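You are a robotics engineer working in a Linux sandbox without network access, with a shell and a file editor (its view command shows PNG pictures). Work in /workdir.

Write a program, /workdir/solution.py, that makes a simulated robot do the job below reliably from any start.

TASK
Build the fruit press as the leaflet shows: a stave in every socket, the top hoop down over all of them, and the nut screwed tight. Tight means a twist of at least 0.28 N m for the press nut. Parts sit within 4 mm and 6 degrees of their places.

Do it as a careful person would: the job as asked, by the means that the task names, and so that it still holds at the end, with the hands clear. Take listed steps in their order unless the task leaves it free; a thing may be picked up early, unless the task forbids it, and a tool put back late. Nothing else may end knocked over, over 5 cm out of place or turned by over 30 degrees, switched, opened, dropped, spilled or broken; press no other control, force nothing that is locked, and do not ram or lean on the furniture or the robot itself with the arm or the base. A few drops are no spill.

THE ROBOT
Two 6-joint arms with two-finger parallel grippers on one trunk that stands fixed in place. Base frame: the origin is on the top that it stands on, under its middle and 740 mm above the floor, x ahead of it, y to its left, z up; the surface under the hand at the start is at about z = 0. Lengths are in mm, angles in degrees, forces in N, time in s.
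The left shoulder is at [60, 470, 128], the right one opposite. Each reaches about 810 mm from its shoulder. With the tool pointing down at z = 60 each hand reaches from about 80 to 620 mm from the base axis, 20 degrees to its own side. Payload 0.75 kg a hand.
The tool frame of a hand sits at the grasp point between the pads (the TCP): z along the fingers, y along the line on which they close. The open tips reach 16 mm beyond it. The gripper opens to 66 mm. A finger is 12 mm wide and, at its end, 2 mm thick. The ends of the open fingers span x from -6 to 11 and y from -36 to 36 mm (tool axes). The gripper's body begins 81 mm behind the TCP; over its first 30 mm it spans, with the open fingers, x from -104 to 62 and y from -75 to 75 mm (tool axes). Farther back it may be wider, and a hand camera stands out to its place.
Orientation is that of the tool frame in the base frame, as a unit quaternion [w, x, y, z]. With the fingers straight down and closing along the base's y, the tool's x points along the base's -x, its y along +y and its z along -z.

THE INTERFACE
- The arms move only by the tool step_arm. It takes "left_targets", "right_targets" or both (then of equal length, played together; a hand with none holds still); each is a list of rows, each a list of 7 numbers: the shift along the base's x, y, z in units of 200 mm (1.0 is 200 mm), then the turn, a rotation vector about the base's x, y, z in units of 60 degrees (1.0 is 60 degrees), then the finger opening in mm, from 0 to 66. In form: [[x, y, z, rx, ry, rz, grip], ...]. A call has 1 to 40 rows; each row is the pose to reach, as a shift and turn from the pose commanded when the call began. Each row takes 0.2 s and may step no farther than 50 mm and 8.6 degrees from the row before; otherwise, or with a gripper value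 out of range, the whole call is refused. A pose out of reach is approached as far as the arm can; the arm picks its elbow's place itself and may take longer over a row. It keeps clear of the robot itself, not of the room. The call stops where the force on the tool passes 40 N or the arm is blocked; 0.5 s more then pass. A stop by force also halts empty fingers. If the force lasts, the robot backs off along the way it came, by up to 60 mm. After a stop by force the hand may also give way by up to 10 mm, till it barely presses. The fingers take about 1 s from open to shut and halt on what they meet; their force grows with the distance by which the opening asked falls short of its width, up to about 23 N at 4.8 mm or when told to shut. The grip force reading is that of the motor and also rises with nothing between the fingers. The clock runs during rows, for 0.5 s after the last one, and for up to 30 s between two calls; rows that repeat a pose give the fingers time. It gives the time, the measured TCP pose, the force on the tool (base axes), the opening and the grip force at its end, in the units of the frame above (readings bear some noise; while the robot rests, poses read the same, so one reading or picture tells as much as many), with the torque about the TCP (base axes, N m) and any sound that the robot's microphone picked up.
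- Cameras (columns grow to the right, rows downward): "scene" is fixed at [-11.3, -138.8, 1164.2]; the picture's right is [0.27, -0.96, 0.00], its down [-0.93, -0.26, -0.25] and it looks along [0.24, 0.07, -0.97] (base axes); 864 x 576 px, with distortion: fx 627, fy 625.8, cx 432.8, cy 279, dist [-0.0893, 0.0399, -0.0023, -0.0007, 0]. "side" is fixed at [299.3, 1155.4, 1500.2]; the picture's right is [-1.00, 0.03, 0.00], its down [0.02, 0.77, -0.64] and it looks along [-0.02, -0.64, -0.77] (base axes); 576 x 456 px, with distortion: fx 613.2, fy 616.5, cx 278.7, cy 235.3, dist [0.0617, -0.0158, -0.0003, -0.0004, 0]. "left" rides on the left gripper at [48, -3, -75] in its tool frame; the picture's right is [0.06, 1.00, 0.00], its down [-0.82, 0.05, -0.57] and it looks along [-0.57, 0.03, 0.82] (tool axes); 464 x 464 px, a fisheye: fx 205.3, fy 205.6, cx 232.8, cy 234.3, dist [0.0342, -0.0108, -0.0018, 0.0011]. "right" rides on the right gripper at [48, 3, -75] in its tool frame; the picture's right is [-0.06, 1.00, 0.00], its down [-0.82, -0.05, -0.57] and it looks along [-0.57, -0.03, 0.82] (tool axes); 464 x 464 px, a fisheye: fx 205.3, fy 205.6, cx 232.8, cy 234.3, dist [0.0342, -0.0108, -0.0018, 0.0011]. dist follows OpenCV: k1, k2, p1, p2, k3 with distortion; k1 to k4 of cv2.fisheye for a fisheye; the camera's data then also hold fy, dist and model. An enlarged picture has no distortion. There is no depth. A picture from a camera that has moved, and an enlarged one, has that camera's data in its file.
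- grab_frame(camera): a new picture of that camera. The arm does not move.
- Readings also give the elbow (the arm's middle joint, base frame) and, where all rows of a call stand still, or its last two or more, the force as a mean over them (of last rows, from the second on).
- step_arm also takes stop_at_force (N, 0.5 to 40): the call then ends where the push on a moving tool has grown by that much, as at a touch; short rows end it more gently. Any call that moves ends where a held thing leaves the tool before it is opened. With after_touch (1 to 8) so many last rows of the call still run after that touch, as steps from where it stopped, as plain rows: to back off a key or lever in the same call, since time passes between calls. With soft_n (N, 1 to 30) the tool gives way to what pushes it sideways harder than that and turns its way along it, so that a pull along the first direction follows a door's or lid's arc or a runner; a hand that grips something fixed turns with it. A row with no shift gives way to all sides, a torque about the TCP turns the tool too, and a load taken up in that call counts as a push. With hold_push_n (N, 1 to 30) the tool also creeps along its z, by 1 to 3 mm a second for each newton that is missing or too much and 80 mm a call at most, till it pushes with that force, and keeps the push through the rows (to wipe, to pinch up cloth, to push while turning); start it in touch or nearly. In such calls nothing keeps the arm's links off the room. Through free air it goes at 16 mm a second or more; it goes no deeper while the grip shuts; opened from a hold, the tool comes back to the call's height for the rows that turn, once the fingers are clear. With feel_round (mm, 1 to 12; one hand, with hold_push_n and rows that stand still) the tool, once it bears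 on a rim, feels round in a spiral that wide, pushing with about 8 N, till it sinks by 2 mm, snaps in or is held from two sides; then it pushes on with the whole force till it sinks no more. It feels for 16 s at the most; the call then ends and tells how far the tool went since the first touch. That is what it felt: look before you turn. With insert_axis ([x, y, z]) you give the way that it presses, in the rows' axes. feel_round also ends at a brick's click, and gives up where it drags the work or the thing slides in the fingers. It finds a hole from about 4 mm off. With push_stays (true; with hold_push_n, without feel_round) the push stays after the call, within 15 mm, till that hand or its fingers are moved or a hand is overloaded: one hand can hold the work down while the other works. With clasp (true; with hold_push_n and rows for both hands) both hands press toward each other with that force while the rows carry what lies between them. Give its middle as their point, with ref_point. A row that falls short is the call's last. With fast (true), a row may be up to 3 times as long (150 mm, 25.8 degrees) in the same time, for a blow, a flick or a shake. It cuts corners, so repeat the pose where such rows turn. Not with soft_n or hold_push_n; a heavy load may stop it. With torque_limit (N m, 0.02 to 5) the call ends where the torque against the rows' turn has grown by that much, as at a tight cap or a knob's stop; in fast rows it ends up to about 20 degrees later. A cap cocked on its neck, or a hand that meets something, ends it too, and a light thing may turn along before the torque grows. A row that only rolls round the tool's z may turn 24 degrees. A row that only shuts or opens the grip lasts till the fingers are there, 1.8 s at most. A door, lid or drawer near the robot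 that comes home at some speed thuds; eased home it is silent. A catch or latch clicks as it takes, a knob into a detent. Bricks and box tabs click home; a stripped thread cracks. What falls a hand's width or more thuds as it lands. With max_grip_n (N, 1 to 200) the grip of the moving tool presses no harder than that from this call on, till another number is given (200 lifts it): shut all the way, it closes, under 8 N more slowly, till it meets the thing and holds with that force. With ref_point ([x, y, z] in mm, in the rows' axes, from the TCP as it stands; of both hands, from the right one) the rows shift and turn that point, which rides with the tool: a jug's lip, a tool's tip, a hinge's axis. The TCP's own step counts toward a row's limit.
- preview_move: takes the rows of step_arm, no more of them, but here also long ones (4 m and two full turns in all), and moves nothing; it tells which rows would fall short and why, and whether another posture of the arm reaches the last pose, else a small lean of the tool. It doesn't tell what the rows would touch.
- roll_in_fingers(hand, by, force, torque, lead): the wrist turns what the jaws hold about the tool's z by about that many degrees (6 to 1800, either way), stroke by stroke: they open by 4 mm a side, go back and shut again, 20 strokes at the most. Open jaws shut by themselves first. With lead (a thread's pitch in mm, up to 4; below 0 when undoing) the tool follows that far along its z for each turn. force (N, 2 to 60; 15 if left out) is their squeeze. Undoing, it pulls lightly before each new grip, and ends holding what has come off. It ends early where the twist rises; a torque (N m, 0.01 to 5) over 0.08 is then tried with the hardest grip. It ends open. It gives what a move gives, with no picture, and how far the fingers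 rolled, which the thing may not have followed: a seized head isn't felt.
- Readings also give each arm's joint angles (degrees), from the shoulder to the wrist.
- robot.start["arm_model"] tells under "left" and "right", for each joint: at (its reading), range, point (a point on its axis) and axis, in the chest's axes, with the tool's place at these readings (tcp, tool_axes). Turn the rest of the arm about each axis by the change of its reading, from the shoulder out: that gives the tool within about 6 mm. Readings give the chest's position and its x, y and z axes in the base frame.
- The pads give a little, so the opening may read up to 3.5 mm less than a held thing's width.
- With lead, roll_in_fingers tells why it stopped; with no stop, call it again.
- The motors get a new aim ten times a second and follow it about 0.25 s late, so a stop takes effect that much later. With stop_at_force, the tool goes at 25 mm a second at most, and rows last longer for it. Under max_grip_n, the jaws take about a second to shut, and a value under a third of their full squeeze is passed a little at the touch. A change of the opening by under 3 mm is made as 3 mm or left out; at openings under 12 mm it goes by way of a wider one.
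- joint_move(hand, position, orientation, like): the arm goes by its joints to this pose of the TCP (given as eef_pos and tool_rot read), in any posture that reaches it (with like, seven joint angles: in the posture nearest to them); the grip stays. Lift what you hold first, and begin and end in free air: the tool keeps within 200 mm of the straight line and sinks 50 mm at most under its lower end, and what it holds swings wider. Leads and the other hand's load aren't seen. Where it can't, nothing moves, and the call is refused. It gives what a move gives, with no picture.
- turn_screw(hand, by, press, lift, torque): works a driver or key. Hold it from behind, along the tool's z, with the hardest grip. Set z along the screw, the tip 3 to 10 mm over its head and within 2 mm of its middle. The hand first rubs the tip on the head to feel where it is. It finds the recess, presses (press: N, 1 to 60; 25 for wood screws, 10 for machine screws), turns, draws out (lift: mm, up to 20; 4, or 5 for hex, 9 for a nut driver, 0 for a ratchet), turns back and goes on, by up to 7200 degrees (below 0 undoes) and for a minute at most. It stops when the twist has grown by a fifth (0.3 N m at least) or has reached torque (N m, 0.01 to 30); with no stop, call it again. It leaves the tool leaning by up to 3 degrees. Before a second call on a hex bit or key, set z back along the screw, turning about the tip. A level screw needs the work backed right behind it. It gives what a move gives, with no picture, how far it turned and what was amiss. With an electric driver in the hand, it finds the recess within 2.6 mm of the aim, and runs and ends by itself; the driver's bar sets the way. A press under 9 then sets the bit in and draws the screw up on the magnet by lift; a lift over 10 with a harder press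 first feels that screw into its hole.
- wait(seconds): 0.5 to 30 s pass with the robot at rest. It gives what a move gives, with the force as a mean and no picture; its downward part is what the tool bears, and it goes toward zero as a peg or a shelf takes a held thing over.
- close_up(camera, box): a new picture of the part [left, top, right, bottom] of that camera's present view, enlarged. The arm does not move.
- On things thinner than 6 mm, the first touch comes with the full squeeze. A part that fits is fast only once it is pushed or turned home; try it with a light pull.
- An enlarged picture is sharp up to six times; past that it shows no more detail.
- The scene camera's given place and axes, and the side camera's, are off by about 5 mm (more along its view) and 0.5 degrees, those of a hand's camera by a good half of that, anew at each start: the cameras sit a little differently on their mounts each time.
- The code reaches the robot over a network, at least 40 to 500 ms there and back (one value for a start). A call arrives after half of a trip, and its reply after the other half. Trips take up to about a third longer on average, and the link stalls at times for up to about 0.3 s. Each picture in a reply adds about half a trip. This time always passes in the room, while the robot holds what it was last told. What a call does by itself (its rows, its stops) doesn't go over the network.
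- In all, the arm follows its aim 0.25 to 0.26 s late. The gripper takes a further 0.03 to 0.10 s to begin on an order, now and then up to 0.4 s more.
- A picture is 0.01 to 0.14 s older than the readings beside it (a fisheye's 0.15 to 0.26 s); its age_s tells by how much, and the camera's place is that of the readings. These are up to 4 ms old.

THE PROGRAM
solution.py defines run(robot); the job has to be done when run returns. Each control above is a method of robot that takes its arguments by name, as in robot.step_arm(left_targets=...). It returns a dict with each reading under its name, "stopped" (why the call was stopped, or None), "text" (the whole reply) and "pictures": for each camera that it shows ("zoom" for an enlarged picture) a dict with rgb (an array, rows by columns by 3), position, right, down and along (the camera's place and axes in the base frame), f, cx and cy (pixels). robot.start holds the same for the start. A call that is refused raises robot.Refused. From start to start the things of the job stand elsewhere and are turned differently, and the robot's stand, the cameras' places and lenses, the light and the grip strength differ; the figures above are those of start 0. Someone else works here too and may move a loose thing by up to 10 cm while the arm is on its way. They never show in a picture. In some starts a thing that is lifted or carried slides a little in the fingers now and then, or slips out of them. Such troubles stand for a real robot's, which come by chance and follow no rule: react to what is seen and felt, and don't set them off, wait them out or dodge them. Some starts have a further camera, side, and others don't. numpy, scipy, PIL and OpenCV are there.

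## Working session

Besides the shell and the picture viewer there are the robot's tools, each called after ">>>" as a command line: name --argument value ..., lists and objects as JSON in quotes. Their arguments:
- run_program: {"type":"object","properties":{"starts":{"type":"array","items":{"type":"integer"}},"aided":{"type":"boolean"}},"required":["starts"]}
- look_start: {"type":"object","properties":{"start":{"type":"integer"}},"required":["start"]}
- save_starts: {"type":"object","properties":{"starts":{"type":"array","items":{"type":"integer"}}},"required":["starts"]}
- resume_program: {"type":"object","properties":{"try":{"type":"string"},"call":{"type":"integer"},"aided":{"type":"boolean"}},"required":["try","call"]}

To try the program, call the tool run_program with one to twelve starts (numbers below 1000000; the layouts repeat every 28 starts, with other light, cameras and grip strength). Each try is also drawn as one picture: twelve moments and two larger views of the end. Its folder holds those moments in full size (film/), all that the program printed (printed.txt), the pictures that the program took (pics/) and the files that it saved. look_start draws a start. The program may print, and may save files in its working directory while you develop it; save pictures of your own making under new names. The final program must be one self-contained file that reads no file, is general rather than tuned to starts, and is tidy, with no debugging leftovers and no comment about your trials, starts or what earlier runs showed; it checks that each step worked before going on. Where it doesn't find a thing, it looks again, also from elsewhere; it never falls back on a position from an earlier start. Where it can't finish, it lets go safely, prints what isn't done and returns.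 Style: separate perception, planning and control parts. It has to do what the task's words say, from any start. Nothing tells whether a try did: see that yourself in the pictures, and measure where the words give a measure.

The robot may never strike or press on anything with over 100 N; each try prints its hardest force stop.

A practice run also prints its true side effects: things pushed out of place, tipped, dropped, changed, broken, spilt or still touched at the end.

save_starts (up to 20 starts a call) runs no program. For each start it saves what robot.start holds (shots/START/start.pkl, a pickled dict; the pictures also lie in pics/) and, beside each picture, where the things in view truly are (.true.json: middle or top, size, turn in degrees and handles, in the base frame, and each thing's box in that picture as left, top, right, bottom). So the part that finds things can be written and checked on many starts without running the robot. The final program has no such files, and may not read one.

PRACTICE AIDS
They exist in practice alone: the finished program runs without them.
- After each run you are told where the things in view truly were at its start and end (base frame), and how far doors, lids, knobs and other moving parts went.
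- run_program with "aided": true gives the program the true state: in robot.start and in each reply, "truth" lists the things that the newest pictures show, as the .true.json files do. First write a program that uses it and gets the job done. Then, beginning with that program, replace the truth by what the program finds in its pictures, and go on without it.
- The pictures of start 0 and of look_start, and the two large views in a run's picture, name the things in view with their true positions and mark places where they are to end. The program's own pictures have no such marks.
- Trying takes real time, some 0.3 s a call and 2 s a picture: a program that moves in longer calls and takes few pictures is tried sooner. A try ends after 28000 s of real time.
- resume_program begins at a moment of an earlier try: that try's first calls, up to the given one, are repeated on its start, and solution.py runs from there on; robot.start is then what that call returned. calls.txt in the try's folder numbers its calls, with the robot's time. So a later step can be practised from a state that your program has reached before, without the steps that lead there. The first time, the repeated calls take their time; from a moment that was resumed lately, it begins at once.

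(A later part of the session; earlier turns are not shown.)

View /workdir/runs/012_start0/film.png

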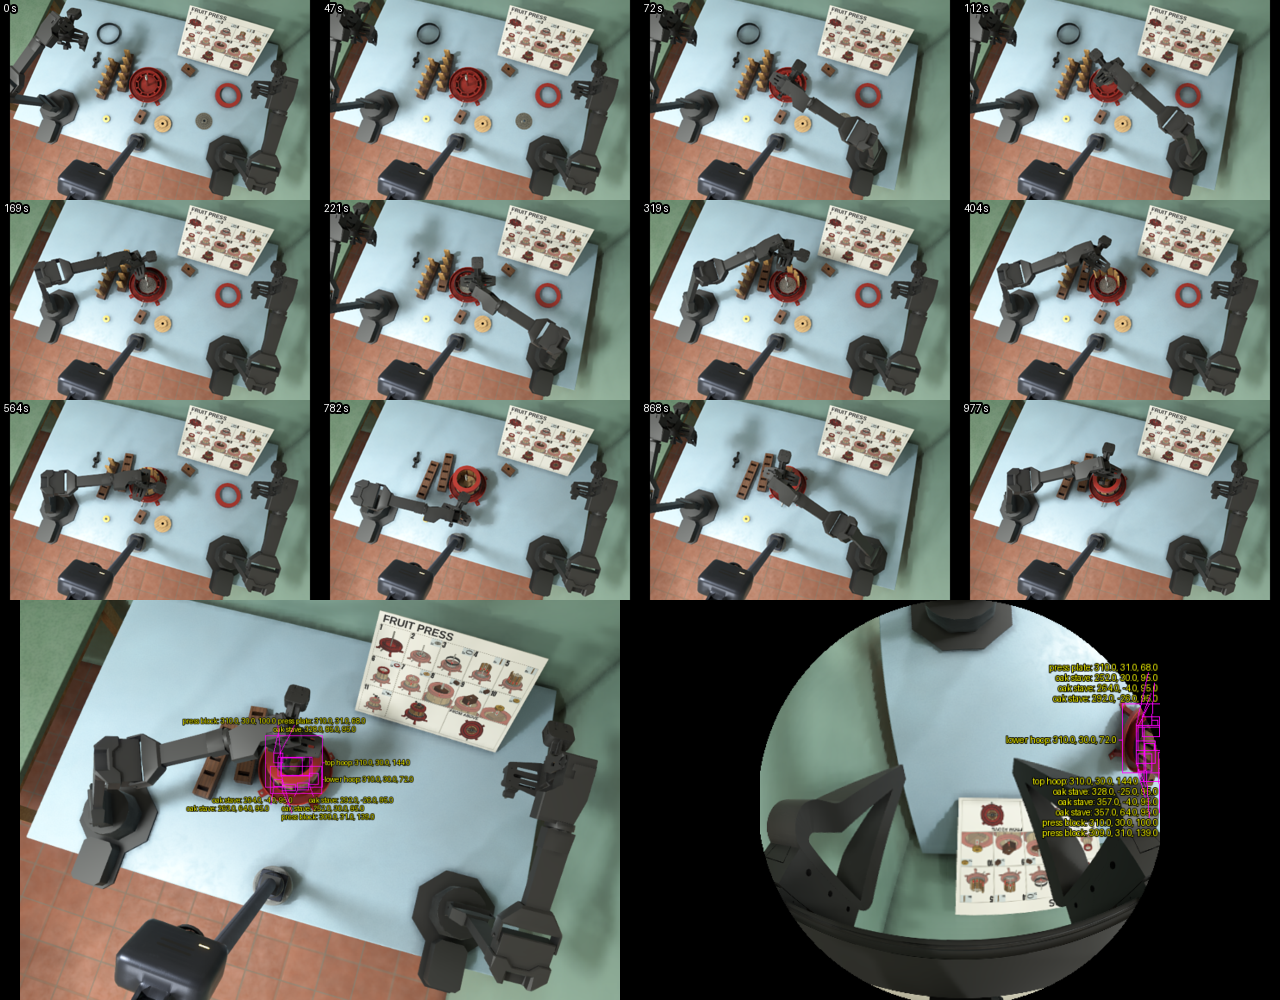

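```bash
cd /workdir; ls; ls src dev runs; wc -l src/* dev/*.py; cat src/00_head.py src/10_geometry.py src/20_parts.py
```

```text
dev
pics
runs
shots
solution.py
src
start0
v
dev:
P0.pkl
V0.pkl
bases.py
build.py
colstat.py
dv.py
err.pkl
err.py
err2.py
fit1.py
fit2.py
fit3.py
fit4.py
fit5.py
fit6.py
fit7.py
fitgeo.py
geo.py
geo2.py
grip_rect.py
helpers.py
hooks.py
lib.py
plot.py
reach.py
servo_fit.py
sheet.py
t1.py
t2.py
t3.py
tcal.py
tfind.py
tplan.py
vis0.py
x0.py
x1.py

runs:
003_start0
004_start0
005_start0
006_start0
006_start1
007_start0
008_start0
009_start0
010_start0
011_start0
012_start0

src:
00_head.py
10_geometry.py
20_parts.py
30_kinematics.py
40_camera.py
42_search.py
45_survey.py
50_planning.py
52_moves.py
60_control.py
70_job.py
    20 src/00_head.py
   223 src/10_geometry.py
   125 src/20_parts.py
   132 src/30_kinematics.py
   160 src/40_camera.py
   165 src/42_search.py
    20 src/45_survey.py
   120 src/50_planning.py
   155 src/52_moves.py
   154 src/60_control.py
   219 src/70_job.py
     7 dev/bases.py
     7 dev/build.py
    16 dev/colstat.py
    15 dev/dv.py
    14 dev/err.py
    21 dev/err2.py
    30 dev/fit1.py
    37 dev/fit2.py
    15 dev/fit3.py
    18 dev/fit4.py
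    43 dev/fit5.py
    16 dev/fit6.py
     9 dev/fit7.py
    37 dev/fitgeo.py
    79 dev/geo.py
    33 dev/geo2.py
    26 dev/grip_rect.py
     9 dev/helpers.py
    72 dev/hooks.py
  1513 dev/lib.py
    16 dev/plot.py
    20 dev/reach.py
    24 dev/servo_fit.py
    13 dev/sheet.py
    45 dev/t1.py
    34 dev/t2.py
    62 dev/t3.py
    22 dev/tcal.py
    16 dev/tfind.py
    26 dev/tplan.py
    29 dev/vis0.py
    42 dev/x0.py
    78 dev/x1.py
  3937 total
"""Builds the fruit press of the leaflet with two arms.

Order of work: strainer disc, lower hoop, ten staves, top hoop, press plate,
two crossed press blocks, washer, press nut.

Lengths are in mm and angles in degrees.  A pose is a 4x4 matrix.  A part's own
frame sits at the middle of its underside, with z up.
"""
import functools
import itertools

import cv2
import numpy as np
from scipy.optimize import least_squares
from scipy.spatial import ConvexHull
from scipy.spatial.transform import Rotation


class Setback(Exception):
    """A step did not work out."""
# =============================================================================
# Geometry
# =============================================================================

UP = np.array([0.0, 0.0, 1.0])


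def turn(vector):
    """Rotation matrix of a rotation vector."""
    return cv2.Rodrigues(np.radians(np.asarray(vector, float)))[0]


def turn_of(matrix):
    """Rotation vector of a rotation matrix."""
    return Rotation.from_matrix(matrix[:3, :3]).as_rotvec(degrees=True)


def about_y(angle):
    c, s = np.cos(np.radians(angle)), np.sin(np.radians(angle))
    return np.array([[c, 0, s], [0, 1, 0], [-s, 0, c]])


def about_z(angle):
    c, s = np.cos(np.radians(angle)), np.sin(np.radians(angle))
    return np.array([[c, -s, 0], [s, c, 0], [0, 0, 1]])


def pose(position=(0, 0, 0), rotation=None):
    T = np.eye(4)
    T[:3, 3] = position
    if rotation is not None:
        T[:3, :3] = rotation
    return T


def upright(x, y, z=0.0, yaw=0.0):
    return pose((x, y, z), about_z(yaw))


def inverse(T):
    return pose(-T[:3, :3].T @ T[:3, 3], T[:3, :3].T)


def carry(T, points):
    """Points given in the frame T, in the frame that T is given in."""
    return np.asarray(points, float) @ T[:3, :3].T + T[:3, 3]


def shifted(T, shift):
    return pose(T[:3, 3] + shift, T[:3, :3])


def nudged(T, step, pivot):
    """T turned by step[:3] about the pivot and shifted by step[3:]."""
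    R = turn(step[:3])
    return pose(R @ (T[:3, 3] - pivot) + pivot + step[3:], R @ T[:3, :3])


def step_between(A, B, pivot):
    """The step for which nudged(A, step, pivot) is B."""
    D = B @ inverse(A)
    return np.r_[turn_of(D), carry(D, pivot) - pivot]


def blend(A, B, share):
    return nudged(A, step_between(A, B, A[:3, 3]) * share, A[:3, 3])


def heading(vector):
    return float(np.degrees(np.arctan2(vector[1], vector[0])))


def yaw_of(T):
    return heading(T[:3, 0])


def lean_of(T):
    return float(np.degrees(np.arccos(np.clip(T[2, 2], -1, 1))))


def wrap(angle, period=360.0):
    return (angle + period / 2) % period - period / 2


def norm(vectors):
    return np.linalg.norm(vectors, axis=-1)


def unit(vectors):
    vectors = np.asarray(vectors, float)
    return vectors / (norm(vectors)[..., None] + 1e-12)


class Tube:
    """A hollow or full cylinder round the z axis."""

    def __init__(self, inner, outer, bottom, top):
        self.inner, self.outer, self.bottom, self.top = inner, outer, bottom, top
        self.corners = np.array([(x * outer, y * outer, z) for x, y in ((1, 0), (0, 1), (-1, 0), (0, -1)) for z in (bottom, top)])

    def gap(self, points):
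        r, z = norm(points[:, :2]), points[:, 2]
        across = np.maximum(r - self.outer, self.inner - r) if self.inner else r - self.outer
        along = np.maximum(z - self.top, self.bottom - z)
        return np.where((across > 0) & (along > 0), np.hypot(across, along), np.maximum(across, along))

    def hides(self, starts, rays, grow):
        """Which of the segments from starts to starts + rays pass through it."""
        dz = np.where(np.abs(rays[:, 2]) < 1e-9, 1e-9, rays[:, 2])
        a, b = (self.bottom - grow - starts[:, 2]) / dz, (self.top + grow - starts[:, 2]) / dz
        first, last = np.maximum(np.minimum(a, b), 0), np.minimum(np.maximum(a, b), 1)
        square = (rays[:, :2] ** 2).sum(1) + 1e-9
        middle = -(starts[:, :2] * rays[:, :2]).sum(1) / square
        miss = ((starts[:, :2] + rays[:, :2] * middle[:, None]) ** 2).sum(1)

        def length_within(radius):
            half = np.sqrt(np.maximum(max(radius, 0) ** 2 - miss, 0) / square)
            return np.maximum(np.minimum(last, middle + half) - np.maximum(first, middle - half), 0)

        return length_within(self.outer + grow) - length_within(self.inner - grow) > 1e-6


class Hull:
    """The convex hull of some corners."""

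    def __init__(self, corners):
        self.corners = np.asarray(corners, float)
        self.planes = np.unique(ConvexHull(self.corners).equations.round(6), axis=0)

    def gap(self, points):
        return (points @ self.planes[:, :3].T + self.planes[:, 3]).max(1)

    def hides(self, starts, rays, grow):
        height = starts @ self.planes[:, :3].T + self.planes[:, 3] - grow
        rate = rays @ self.planes[:, :3].T
        rate = np.where(np.abs(rate) < 1e-9, 1e-9, rate)
        crossing = -height / rate
        return np.where(rate < 0, crossing, 0).max(1).clip(0) < np.where(rate > 0, crossing, 1).min(1).clip(None, 1)

    def ridges(self):
        """Pairs of corners that share two faces."""
        on = np.abs(self.corners @ self.planes[:, :3].T + self.planes[:, 3]) < 1e-3
        return [(self.corners[i], self.corners[j]) for i, j in itertools.combinations(range(len(on)), 2)
                if (on[i] & on[j]).sum() >= 2]


def box(x, y, z):
    """The box that spans the three ranges."""
    return Hull(list(itertools.product(x, y, z)))


class Shape:
    """Solids, for clearance and hiding, and the edges that show in a picture.

    An edge is kept as samples: a point, its tangent and, at the rim of a lit
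    top face, the direction in which the picture gets darker (else zero).
    """

    def __init__(self, *solids):
        self.solids = list(solids)
        self.edges = np.zeros((0, 3, 3))
        self.barrels = []

    def ring(self, radius, z, spacing=2.5, darker=0, x=0.0):
        count = max(20, int(2 * np.pi * radius / spacing))
        angles = (np.arange(count) + 0.5) * 2 * np.pi / count
        out = np.stack([np.cos(angles), np.sin(angles), 0 * angles], 1)
        self.edges = np.r_[self.edges, np.stack([out * radius + (x, 0, z), np.cross(UP, out), out * darker], 1)]
        return self

    def line(self, a, b, spacing=2.5, darker=(0, 0, 0)):
        a, b = np.asarray(a, float), np.asarray(b, float)
        count = max(1, int(norm(b - a) / spacing))
        points = a + np.outer((np.arange(count) + 1) / (count + 1), b - a)
        self.edges = np.r_[self.edges, np.stack(np.broadcast_arrays(points, unit(b - a), darker), 1)]
        return self

    def barrel(self, radius, a, b):
        """A cylinder wall round the line from a to b, of which the two outlines show."""
        self.barrels.append((radius, np.asarray(a, float), np.asarray(b, float)))
        return self

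    def tube(self, inner, outer, bottom, top, spacing=2.5):
        self.solids.append(Tube(inner, outer, bottom, top))
        for z in (bottom, top):
            self.ring(outer, z, spacing)
            if inner:
                self.ring(inner, z, spacing)
        return self.barrel(outer, UP * bottom, UP * top) if top - bottom > 7 else self

    def hull(self, solid, spacing=2.5):
        self.solids.append(solid)
        for a, b in solid.ridges():
            self.line(a, b, spacing)
        return self

    def edges_from(self, eye):
        """The edge samples with the barrels' outlines as seen from the eye."""
        outlines = Shape()
        for radius, a, b in self.barrels:
            axis = unit(b - a)
            toward = eye - a - axis * ((eye - a) @ axis)
            share = radius / (norm(toward) + 1e-9)
            for side in (-1, 1) if share < 1 else ():
                out = unit(toward) * share + np.cross(axis, unit(toward)) * side * np.sqrt(1 - share ** 2)
                outlines.line(a + out * radius, b + out * radius, 2.0)
        return np.r_[self.edges, outlines.edges]

    def hides(self, points, eye, grow):
        hidden = np.zeros(len(points), bool)
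        for solid in self.solids:
            hidden |= solid.hides(points, eye - points, grow)
        return hidden

    def gap(self, points):
        return np.min([solid.gap(points) for solid in self.solids], axis=0)

    def bounds(self):
        """Middle and radius of a ball round the solids."""
        corners = np.concatenate([solid.corners for solid in self.solids])
        middle = (corners.min(0) + corners.max(0)) / 2
        return middle, norm(corners - middle).max()
# =============================================================================
# The things, with their measures
# =============================================================================

FLOOR, SOCKET_TOP, COLLAR_TOP, RIM_TOP, SPINDLE_TOP = 40.0, 59.0, 66.1, 53.8, 192.0
STAVE_LENGTH, STAVE_CIRCLE = 110.0, 57.6
RACK_FLOOR, RACK_TOP, RACK_PITCH = 6.0, 30.0, 45.0


def circle(radius, z, count=12, x=0.0):
    angles = np.arange(count) * 2 * np.pi / count
    return np.stack([x + radius * np.cos(angles), radius * np.sin(angles), 0 * angles + z], 1)


def press_shape():
    """The pan with its feet and spout, its collar, its ten sockets and the spindle."""
    shape = Shape(Tube(0, 101.2, 35, FLOOR), Tube(98, 101.2, 35, RIM_TOP), Tube(72.3, 75, FLOOR, COLLAR_TOP),
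                  Tube(0, 6, FLOOR, SPINDLE_TOP - 1), box((-126, -100), (-4, 4), (15, 42)))
    shape.ring(101.2, RIM_TOP, 4).ring(98, RIM_TOP, 4, darker=-1)
    shape.ring(75, COLLAR_TOP, 4, darker=1).ring(72.3, COLLAR_TOP, 4, darker=-1)
    for k in range(10):
        R = about_z(36 * k)
        for radius, side in ((49.7, -1), (52.1, 1)):
            shape.line(R @ (radius, -15, SOCKET_TOP + 1.1), R @ (radius, 15, SOCKET_TOP + 1.1), 4, side * R[:, 0])
        for side in (-1, 1):
            shape.line(R @ (52.6, 14.5 * side, SOCKET_TOP), R @ (64.4, 14.5 * side, SOCKET_TOP), 2.5, -side * R[:, 1])
    for k in range(4):
        foot = np.array([(106, -9, 4), (122, -9, 4), (122, 9, 4), (106, 9, 4)]) @ about_z(45 + 90 * k).T
        shape.solids.append(Hull(np.r_[foot, foot * (1, 1, 0)]))
        for a, b in zip(foot, foot[1:]):
            shape.line(a, b, 3)
    return shape.ring(5, SPINDLE_TOP, 1).barrel(6, UP * (SPINDLE_TOP - 45), UP * (SPINDLE_TOP - 3))


def stave_solid(x=0.0, z=0.0):
    levels = ((0, 2), (4, 0), (STAVE_LENGTH - 4, 0), (STAVE_LENGTH, 2))
    return Hull([(x + i * (5 - cut), j * (14 - cut), z + level) for i in (-1, 1) for j in (-1, 1) for level, cut in levels])


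def stave_shape():
    """Its short edges tell as much as its long ones, so they get as many samples."""
    shape = Shape(stave_solid())
    for a, b in shape.solids[0].ridges():
        shape.line(a, b, max(0.6, norm(b - a) / 20))
    return shape


def rack_shape(filled):
    shape = Shape().hull(box((-112, 112), (-24, 24), (0, RACK_TOP)), 4)
    for k in range(-2, 3) if filled else ():
        shape.hull(stave_solid(RACK_PITCH * k, RACK_FLOOR), 4)
    return shape


def nut_shape():
    shape = Shape().tube(6.45, 16, 0, 22, 1.5)
    for side in (-1, 1):
        x = 43.0 * side
        shape.solids += [Hull([(a * side, *p[:2] + (0, 16)) for a in (15, 38) for p in circle(4.7, 0)]),
                         Hull(np.r_[circle(5, 8, x=x), circle(8.5, 13, x=x), circle(8.5, 19, x=x), circle(5, 24, x=x)])]
        shape.barrel(4.8, (17 * side, 0, 16), (34 * side, 0, 16))
        shape.ring(8.5, 13, 2, x=x).ring(8.5, 19, 2, x=x).ring(5, 24, 2, x=x)
    return shape


def leaflet_shape():
    corners = [(0, -210, 0), (0, 210, 0), (140, 210, 262), (140, -210, 262)]
    shape = Shape(Hull(corners + [(188, -210, 0), (188, 210, 0)]))
    for a, b in zip(corners, corners[1:] + corners[:1]):
        shape.line(a, b, 10)
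    return shape


def finger_shape(width):
    """Both fingers in the tool's frame, with the edges of their ends."""
    shape = Shape()
    for side in (-1, 1):
        def at(x, out, z):
            return x, side * (width / 2 + out), z

        levels = ((16, -1.6, 8.5, 0, 1.7), (-36, -20, 22, 4, 25.5), (-52, -27, 31, 7, 29), (-76, -19, 25, 7, 29))
        shape.solids.append(Hull([at(x, out, z) for z, *xs, inner, outer in levels for x in xs for out in (inner, outer)]))
        shape.line(at(-1.6, 0, 16), at(8.5, 0, 16), 0.5)
        shape.line(at(-1.6, 0, 16), at(-15.3, 3.9, -24), 1.5).line(at(8.5, 1.7, 16), at(16.8, 19.4, -24), 1.5)
    return shape


class Kind:
    """A kind of thing: its shape, the turn after which it looks the same (0 if round) and its colour.

    The colour is given as ranges of warmth, greenness and lightness against the
    table's, and shows at the face points.
    """

    def __init__(self, name, shape, period, faces, colour):
        self.name, self.shape, self.period, self.faces, self.colour = name, shape, period, np.asarray(faces, float), colour

    def spread(self, lean, yaw, side, height):
        """How far off a pose may be; a round thing's yaw is left alone."""
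        return lean, lean, yaw if self.period else 0.01, side, side, height


RED = (0.9, 2.0), (-0.75, -0.25), (-2.0, -0.3)
OAK = (0.6, 1.1), (0.0, 0.13), (-0.8, 0.2)
WALNUT = (0.5, 1.05), (-0.14, 0.0), (-1.6, -0.45)
BLACK = (-0.15, 0.35), (-0.08, 0.08), (-3.0, -0.55)
STEEL = (0.12, 0.45), (-0.08, 0.08), (-1.2, 0.4)
BRASS = (0.4, 1.8), (0.12, 0.45), (-1.1, 0.4)
PAPER = (0.15, 0.5), (-0.08, 0.08), (-0.45, 0.6)

PRESS = Kind("press", press_shape(), 36, np.r_[circle(87, FLOOR), circle(68, SOCKET_TOP)], RED)
FEET = Kind("press", PRESS.shape, 90, np.r_[circle(119, 4, 4), circle(106, 4, 4)] @ about_z(45).T, RED)
RACK = Kind("rack", rack_shape(True), 180, [(RACK_PITCH * k, y, 116) for k in range(-2, 3) for y in (-6, 6)], OAK)
EMPTY_RACK = Kind("rack", rack_shape(False), 180, [(x, y, RACK_TOP) for x in (-70, 25, 70) for y in (-19, 19)], WALNUT)
STRAINER = Kind("strainer disc", Shape().tube(6.75, 46, 0, 3, 2).tube(6.75, 14, 3, 15, 1.5), 0, circle(35, 3), STEEL)
LOWER_HOOP = Kind("lower hoop", Shape().tube(65.35, 68.5, 0, 20), 0, circle(67, 20, 24), BLACK)
STAVE = Kind("stave", stave_shape(), 180, [(0, y, STAVE_LENGTH) for y in (-8, 0, 8)], OAK)
TOP_HOOP = Kind("top hoop", Shape(Tube(48.5, 68.3, 0, 19), Tube(46.8, 70, 0, 2)).ring(48.7, 19).ring(68.1, 19).ring(70, 0),
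                0, circle(58, 19), RED)
PLATE = Kind("press plate", Shape().tube(7.1, 45, 0, 12, 2).tube(7.1, 21, 12, 25, 1.5), 0, circle(35, 12), OAK)
BLOCK = Kind("press block", Shape().hull(box((-34, 34), (-20, 20), (0, 39)), 2).ring(7.1, 39, 1.5), 180,
             [(x, y, 39) for x in (-27, -15, 15, 27) for y in (-13, 13)], WALNUT)
WASHER = Kind("washer", Shape().tube(6.75, 19, 0, 9, 1.5), 0, circle(13, 9), BRASS)
NUT = Kind("press nut", nut_shape(), 180, np.r_[circle(11, 22, 4), [(x, 0, 22) for x in (-43, -26, 26, 43)]], BLACK)
LEAFLET = Kind("leaflet", leaflet_shape(), 360, [(0.47 * a, y, 0.88 * a) for a in (8, 289) for y in (-200, -100, 0, 100, 200)], PAPER)
```

```bash
cd /workdir; cat src/30_kinematics.py src/40_camera.py
```

```text
# =============================================================================
# Kinematics
# =============================================================================

UPPER_ARM = np.array([60.0, 0.0, 300.0])
FOREARM = 300.0
WRIST_TO_TCP = 199.7
JOINT_LOW = np.array([-175.0, -104.0, 2.0, -175.0, -105.0, -175.0])
JOINT_HIGH = np.array([175.0, 70.0, 178.0, 175.0, 126.0, 175.0])
FINGERS_DOWN = np.diag([-1.0, 1.0, -1.0])


def loads(q):
    """How hard the arm's weight pulls on each joint, as a share of the most."""
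    upper, fore = np.sin(np.radians([q[1] + 11.3, q[1] + q[2]]))
    hand = (about_y(q[1] + q[2]) @ about_z(q[3]) @ about_y(q[4]))[:, 2]
    return np.array([0, 0.55 * upper + 0.4 * fore + 0.12 * hand[0], fore + 0.3 * hand[0], -fore * hand[1], hand[0], 0])


class Linkage:
    """The nominal arm.  Joints: waist, shoulder, elbow, forearm roll, wrist pitch, tool roll."""

    def __init__(self, shoulder):
        self.shoulder = np.asarray(shoulder, float)

    def frames(self, q):
        """Elbow, wrist and tool pose."""
        R = about_z(q[0]) @ about_y(q[1])
        elbow = self.shoulder + R @ UPPER_ARM
        R = R @ about_y(q[2])
        wrist = elbow + R[:, 2] * FOREARM
        R = R @ about_z(q[3]) @ about_y(q[4]) @ about_z(q[5])
        return elbow, wrist, pose(wrist + R[:, 2] * WRIST_TO_TCP, R)

    def tool(self, q):
        return self.frames(q)[2]

    def joints(self, T):
        """The elbow-up, wrist-down posture for a tool pose; None beyond its reach."""
        wrist = T[:3, 3] - T[:3, 2] * WRIST_TO_TCP - self.shoulder
        upper, kink = norm(UPPER_ARM), np.arctan2(UPPER_ARM[0], UPPER_ARM[2])
        cosine = (wrist @ wrist - upper ** 2 - FOREARM ** 2) / (2 * upper * FOREARM)
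        if abs(cosine) > 1:
            return None
        bend = np.arccos(cosine)
        lean = (np.arctan2(norm(wrist[:2]), wrist[2])
                - np.arctan2(FOREARM * np.sin(bend), upper + FOREARM * np.cos(bend)))
        arm = [heading(wrist), np.degrees(lean - kink), np.degrees(bend + kink)]
        M = (about_z(arm[0]) @ about_y(arm[1] + arm[2])).T @ T[:3, :3]
        return np.array(arm + [heading(M[:, 2]), np.degrees(np.arccos(np.clip(M[2, 2], -1, 1))),
                               heading([-M[2, 0], M[2, 1]])])

    def room(self, q):
        """How many degrees a posture stays from the joints' ends, a straight elbow or wrist, and the forearm."""
        if q is None:
            return -1.0
        forearm = (about_y(q[4]) @ about_z(q[5]))[2] * -1
        block_to_forearm = np.degrees(np.arccos(forearm @ unit((-1, 0, 1))))
        return min((q - JOINT_LOW).min(), (JOINT_HIGH - q).min(), q[2] - 28, q[4] - 12, 110 - abs(q[3]), block_to_forearm - 25)

    def jacobian(self, q, point=None):
        """Step of the tool (turn, then shift of the point) for a degree of each joint."""
        T = self.tool(q)
        point = T[:3, 3] if point is None else point
        return np.stack([step_between(T, self.tool(q + d * 0.01), point) * 100 for d in np.eye(6)], 1)

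    def rows_between(self, start, goal):
        """Evenly spaced postures up to the goal, near enough to each other to be rows."""
        for count in itertools.count(1):
            postures = np.linspace(start, goal, count + 1)
            tools = [self.tool(q) for q in postures]
            steps = np.array([step_between(A, B, A[:3, 3]) for A, B in zip(tools, tools[1:])])
            rolls_only = np.abs(goal - start)[:5].max() < 1e-6
            if norm(steps[:, :3]).max() < (23 if rolls_only else 8.4) and norm(steps[:, 3:]).max() < 48:
                return postures[1:]


class Calibration:
    """Where the tool and its camera truly are for given joint readings.

    The unknowns are the joints' offsets, their sag under the arm's weight, the
    camera's seat on the gripper and the shoulder's place in the room.  They are
    fitted to what the camera has seen of the press.  What is left over at the
    latest sighting is kept as a local correction.
    """

    SPREAD = np.r_[[2.0] * 6, [0.7] * 4, [0.4] * 3, [0.4] * 3, [0.5] * 3, [10.0, 10.0, 3.0]]
    USUAL = np.r_[[0.0] * 6, 0.0, 1.0, 0.0, 0.0, [0.0] * 12]
    SCATTER = np.diag([0.12] * 3 + [0.4] * 3) ** 2

    def __init__(self, linkage, mount):
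        self.linkage, self.seat = linkage, mount
        self.values = self.USUAL.copy()
        self.sightings = []
        self.local = np.eye(4)

    def mount(self, values=None):
        values = self.values if values is None else values
        return nudged(self.seat, values[10:16], np.array([0, 0, 16]))

    def stand(self, values):
        return nudged(np.eye(4), values[16:], self.linkage.shoulder)

    @staticmethod
    def bend(q, values):
        return values[:6] + np.r_[0, values[6:10], 0] * loads(q)

    def modelled(self, q, values):
        return self.stand(values) @ self.linkage.tool(q + self.bend(q, values))

    def tool(self, q):
        return self.local @ self.modelled(q, self.values)

    def joints(self, T):
        """The readings at which the tool is truly at T; None beyond its reach."""
        bent = self.linkage.joints(inverse(self.local @ self.stand(self.values)) @ T)
        return None if bent is None else bent - self.bend(bent - self.bend(bent, self.values), self.values)

    def add_sighting(self, q, camera, information, pivot):
        """The camera's pose was measured, with this information on a step about the pivot."""
        covariance = np.linalg.inv(information + 1e-4 * np.eye(6)) + self.SCATTER
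        self.sightings.append((q, camera, np.linalg.cholesky(np.linalg.inv(covariance)).T, pivot))
        self.sightings = self.sightings[:6] + self.sightings[6:][-14:]

        def misfit(values):
            mount = self.mount(values)
            errors = [root @ step_between(seen, self.modelled(q, values) @ mount, pivot)
                      for q, seen, root, pivot in self.sightings]
            return np.concatenate([(values - self.USUAL) / self.SPREAD] + [e / (1 + e @ e / 30) ** 0.25 for e in errors])

        self.values = least_squares(misfit, self.values, x_scale=self.SPREAD, max_nfev=8).x
        self.local = camera @ inverse(self.modelled(q, self.values) @ self.mount())
# =============================================================================
# Perception: pictures and the fit of a shape to their edges
# =============================================================================

class View:
    """A picture with its lens and the pose of its camera (x right, y down, z ahead)."""

    def __init__(self, picture):
        u, _, vt = np.linalg.svd(np.stack([picture["right"], picture["down"], picture["along"]], 1))
        self.camera = pose(picture["position"], u @ vt)
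        self.image = np.asarray(picture["rgb"], np.float32)
        self.size = np.array(self.image.shape[1::-1])
        self.focal = np.array([picture["f"], picture.get("fy", picture["f"])])
        self.centre = np.array([picture["cx"], picture["cy"]])
        self.lens, self.distortion = picture.get("model"), picture.get("dist")
        self.screens, self.fields = [], {}

    @property
    def eye(self):
        return self.camera[:3, 3]

    def table(self):
        return table_colour(self)

    def pixels(self, points):
        local = (np.asarray(points, float) - self.eye) @ self.camera[:3, :3]
        if self.lens == "fisheye":
            off = norm(local[..., :2]) + 1e-9
            angle = np.arctan2(off, local[..., 2]).clip(0, 1.7)
            bent = angle * np.polyval(np.r_[self.distortion[::-1], 1.0], angle ** 2)
            flat = local[..., :2] * (bent / off)[..., None]
        else:
            flat = local[..., :2] / np.maximum(local[..., 2:], 1e-3)
            if self.lens == "radial":
                k1, k2, p1, p2, k3 = self.distortion
                x, y = flat[..., 0], flat[..., 1]
                r2 = np.minimum(x * x + y * y, 2.0)
                gain = 1 + r2 * (k1 + r2 * (k2 + r2 * k3))
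                flat = np.stack([x * gain + 2 * p1 * x * y + p2 * (r2 + 2 * x * x),
                                 y * gain + 2 * p2 * x * y + p1 * (r2 + 2 * y * y)], -1)
        return flat * self.focal + self.centre

    def rays(self, pixels):
        """Directions of pixels in the camera's frame, for a lens without distortion."""
        flat = (np.asarray(pixels, float) - self.centre) / self.focal
        return unit(np.concatenate([flat, np.ones_like(flat[..., :1])], -1))

    def shows(self, pixels, margin=3):
        inside = (pixels > margin).all(-1) & (pixels < self.size - 1 - margin).all(-1)
        if self.lens == "fisheye":
            inside &= norm(pixels - self.centre) < self.size[0] / 2 - 4 - margin
        return inside

    def sample(self, pixels, image=None):
        flat = np.asarray(pixels, np.float32).clip(-1e4, 1e4)
        count = flat.size // 2
        grid = np.resize(flat, (count // 512 + 1, 512, 2))
        values = cv2.remap(self.image if image is None else image, grid, None, cv2.INTER_LINEAR, borderMode=cv2.BORDER_REPLICATE)
        return values.reshape(-1, *values.shape[2:])[:count].reshape(flat.shape[:-1] + values.shape[2:])

    def hidden(self, points, others=(), grow=1.5):
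        """Which points lie behind the gripper or behind other (shape, pose) pairs."""
        hidden = np.zeros(len(points), bool)
        for shape, T in [*self.screens, *others]:
            back = inverse(T)
            hidden |= shape.hides(carry(back, points), carry(back, self.eye), grow)
        return hidden

    def box_round(self, points):
        """The box of the picture's own shape that holds the points."""
        pixels = self.pixels(points)
        low, high = np.maximum(pixels.min(0) - 8, 0), np.minimum(pixels.max(0) + 8, self.size)
        half = self.size / 2 * np.clip(((high - low) / self.size).max(), 1 / 6, 0.8)
        middle = np.clip((low + high) / 2, half, self.size - half)
        return [int(v) for v in np.r_[middle - half, middle + half]]

    def scale_at(self, point):
        """Pixels to the mm."""
        across = unit(np.cross(point - self.eye, self.camera[:3, 1]))
        return float(norm(self.pixels(point + across) - self.pixels(point)))


def visible_edges(view, shape, T, others=()):
    """The shape's edge samples that show in the view, with their pixels and normals there."""
    eye = carry(inverse(T), view.eye)
    edges = shape.edges_from(eye)
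    edges = edges[~shape.hides(edges[:, 0], eye, -0.25)]
    points = carry(T, edges[:, 0])
    pixels = view.pixels(points)
    along = view.pixels(carry(T, edges[:, 0] + 0.1 * edges[:, 1])) - pixels
    normals = unit(along[:, ::-1] * [1, -1])
    darker = view.pixels(carry(T, edges[:, 0] + 0.1 * edges[:, 2])) - pixels
    normals[(darker * normals).sum(1) < 0] *= -1
    keep = view.shows(pixels) & ~view.hidden(points, others)
    return edges[keep], pixels[keep], normals[keep]


def contrast(change, brightness):
    """How strongly a change of colour shows; hue counts more than shade."""
    shade = change.mean(-1, keepdims=True)
    return np.sqrt(shade[..., 0] ** 2 + 1.5 * ((change - shade) ** 2).sum(-1)) / (brightness + 25)


def edge_peaks(view, pixels, normals, signed, reach):
    """Places and strengths of the edges that are met along the normals."""
    offsets = np.arange(-reach - 1, reach + 1.01, 0.5)
    line = pixels[:, None] + normals[:, None] * offsets[None, :, None]
    aside = (normals[:, ::-1] * [1, -1])[:, None]
    profile = sum(view.sample(line + k * aside) for k in (-1, 0, 1)) / 3
    change = 2 * np.gradient(profile, axis=1)
    brightness = profile.mean((1, 2))[:, None]
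    strength = np.where(signed[:, None], -change[..., 0] / (brightness + 25), contrast(change, brightness))
    before, here, after = strength[:, :-2], strength[:, 1:-1], strength[:, 2:]
    peak = (here >= before) & (here > after) & (here > 0.02)
    places = offsets[1:-1] + 0.25 * (before - after) / np.minimum(before - 2 * here + after, -1e-9)
    return np.where(peak, places, 0), np.where(peak, np.minimum(here, 0.4), 0)


class Fit:
    """A shape's pose, the share of its edges that agree, and the information on a step about the pivot."""

    def __init__(self, T, support=0.0, count=0, information=np.zeros((6, 6))):
        self.pose, self.support, self.count, self.information = T, support, count, information


def fit_shape(view, shape, start, spread, reach, others=(), pivot=None, expected=None):
    """Moves the shape until its edges lie on those of the picture.

    spread gives the likely step (three turns, three shifts) from the expected
    pose, reach how many pixels off the start may be.
    """
    expected = start if expected is None else expected
    pivot = expected[:3, 3] if pivot is None else pivot
    prior = np.diag(1 / np.square(spread))
    step = step_between(expected, start, pivot)
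    reaches = [reach]
    while reaches[-1] > 2.5:
        reaches.append(max(2.0, 0.5 * reaches[-1]))
    for reach in reaches + [2.0]:
        edges, pixels, normals = visible_edges(view, shape, nudged(expected, step, pivot), others)
        if len(edges) < 12:
            return Fit(start)
        places, strengths = edge_peaks(view, pixels, normals, edges[:, 2].any(1), np.ceil(reach))

        def offsets(trial):
            return ((view.pixels(carry(nudged(expected, trial, pivot), edges[:, 0])) - pixels) * normals).sum(1)

        slopes = np.stack([offsets(step + d * 0.01) * 100 for d in np.eye(6)], 1)
        change, rows = np.zeros(6), np.arange(len(edges))
        for width in reach * np.array([0.8, 0.6, 0.45, 0.35]):
            misses = places - (slopes @ change)[:, None]
            best = (np.sqrt(strengths) * np.exp(-0.5 * (misses / (1.4 * width)) ** 2)).argmax(1)
            miss, strength = misses[rows, best], strengths[rows, best]
            weights = np.minimum(strength / 0.08, 1) / (1 + (miss / width) ** 2) ** 2 / max(1.0, width / 2) ** 2
            information = slopes.T @ (slopes * weights[:, None])
            change += np.linalg.solve(information + prior, slopes.T @ (weights * miss) - prior @ (step + change))
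        step = step + change
    agree = (np.abs(miss) < 1.0) & (strength > 0.025)
    return Fit(nudged(expected, step, pivot), agree.mean(), int(agree.sum()), information)
```

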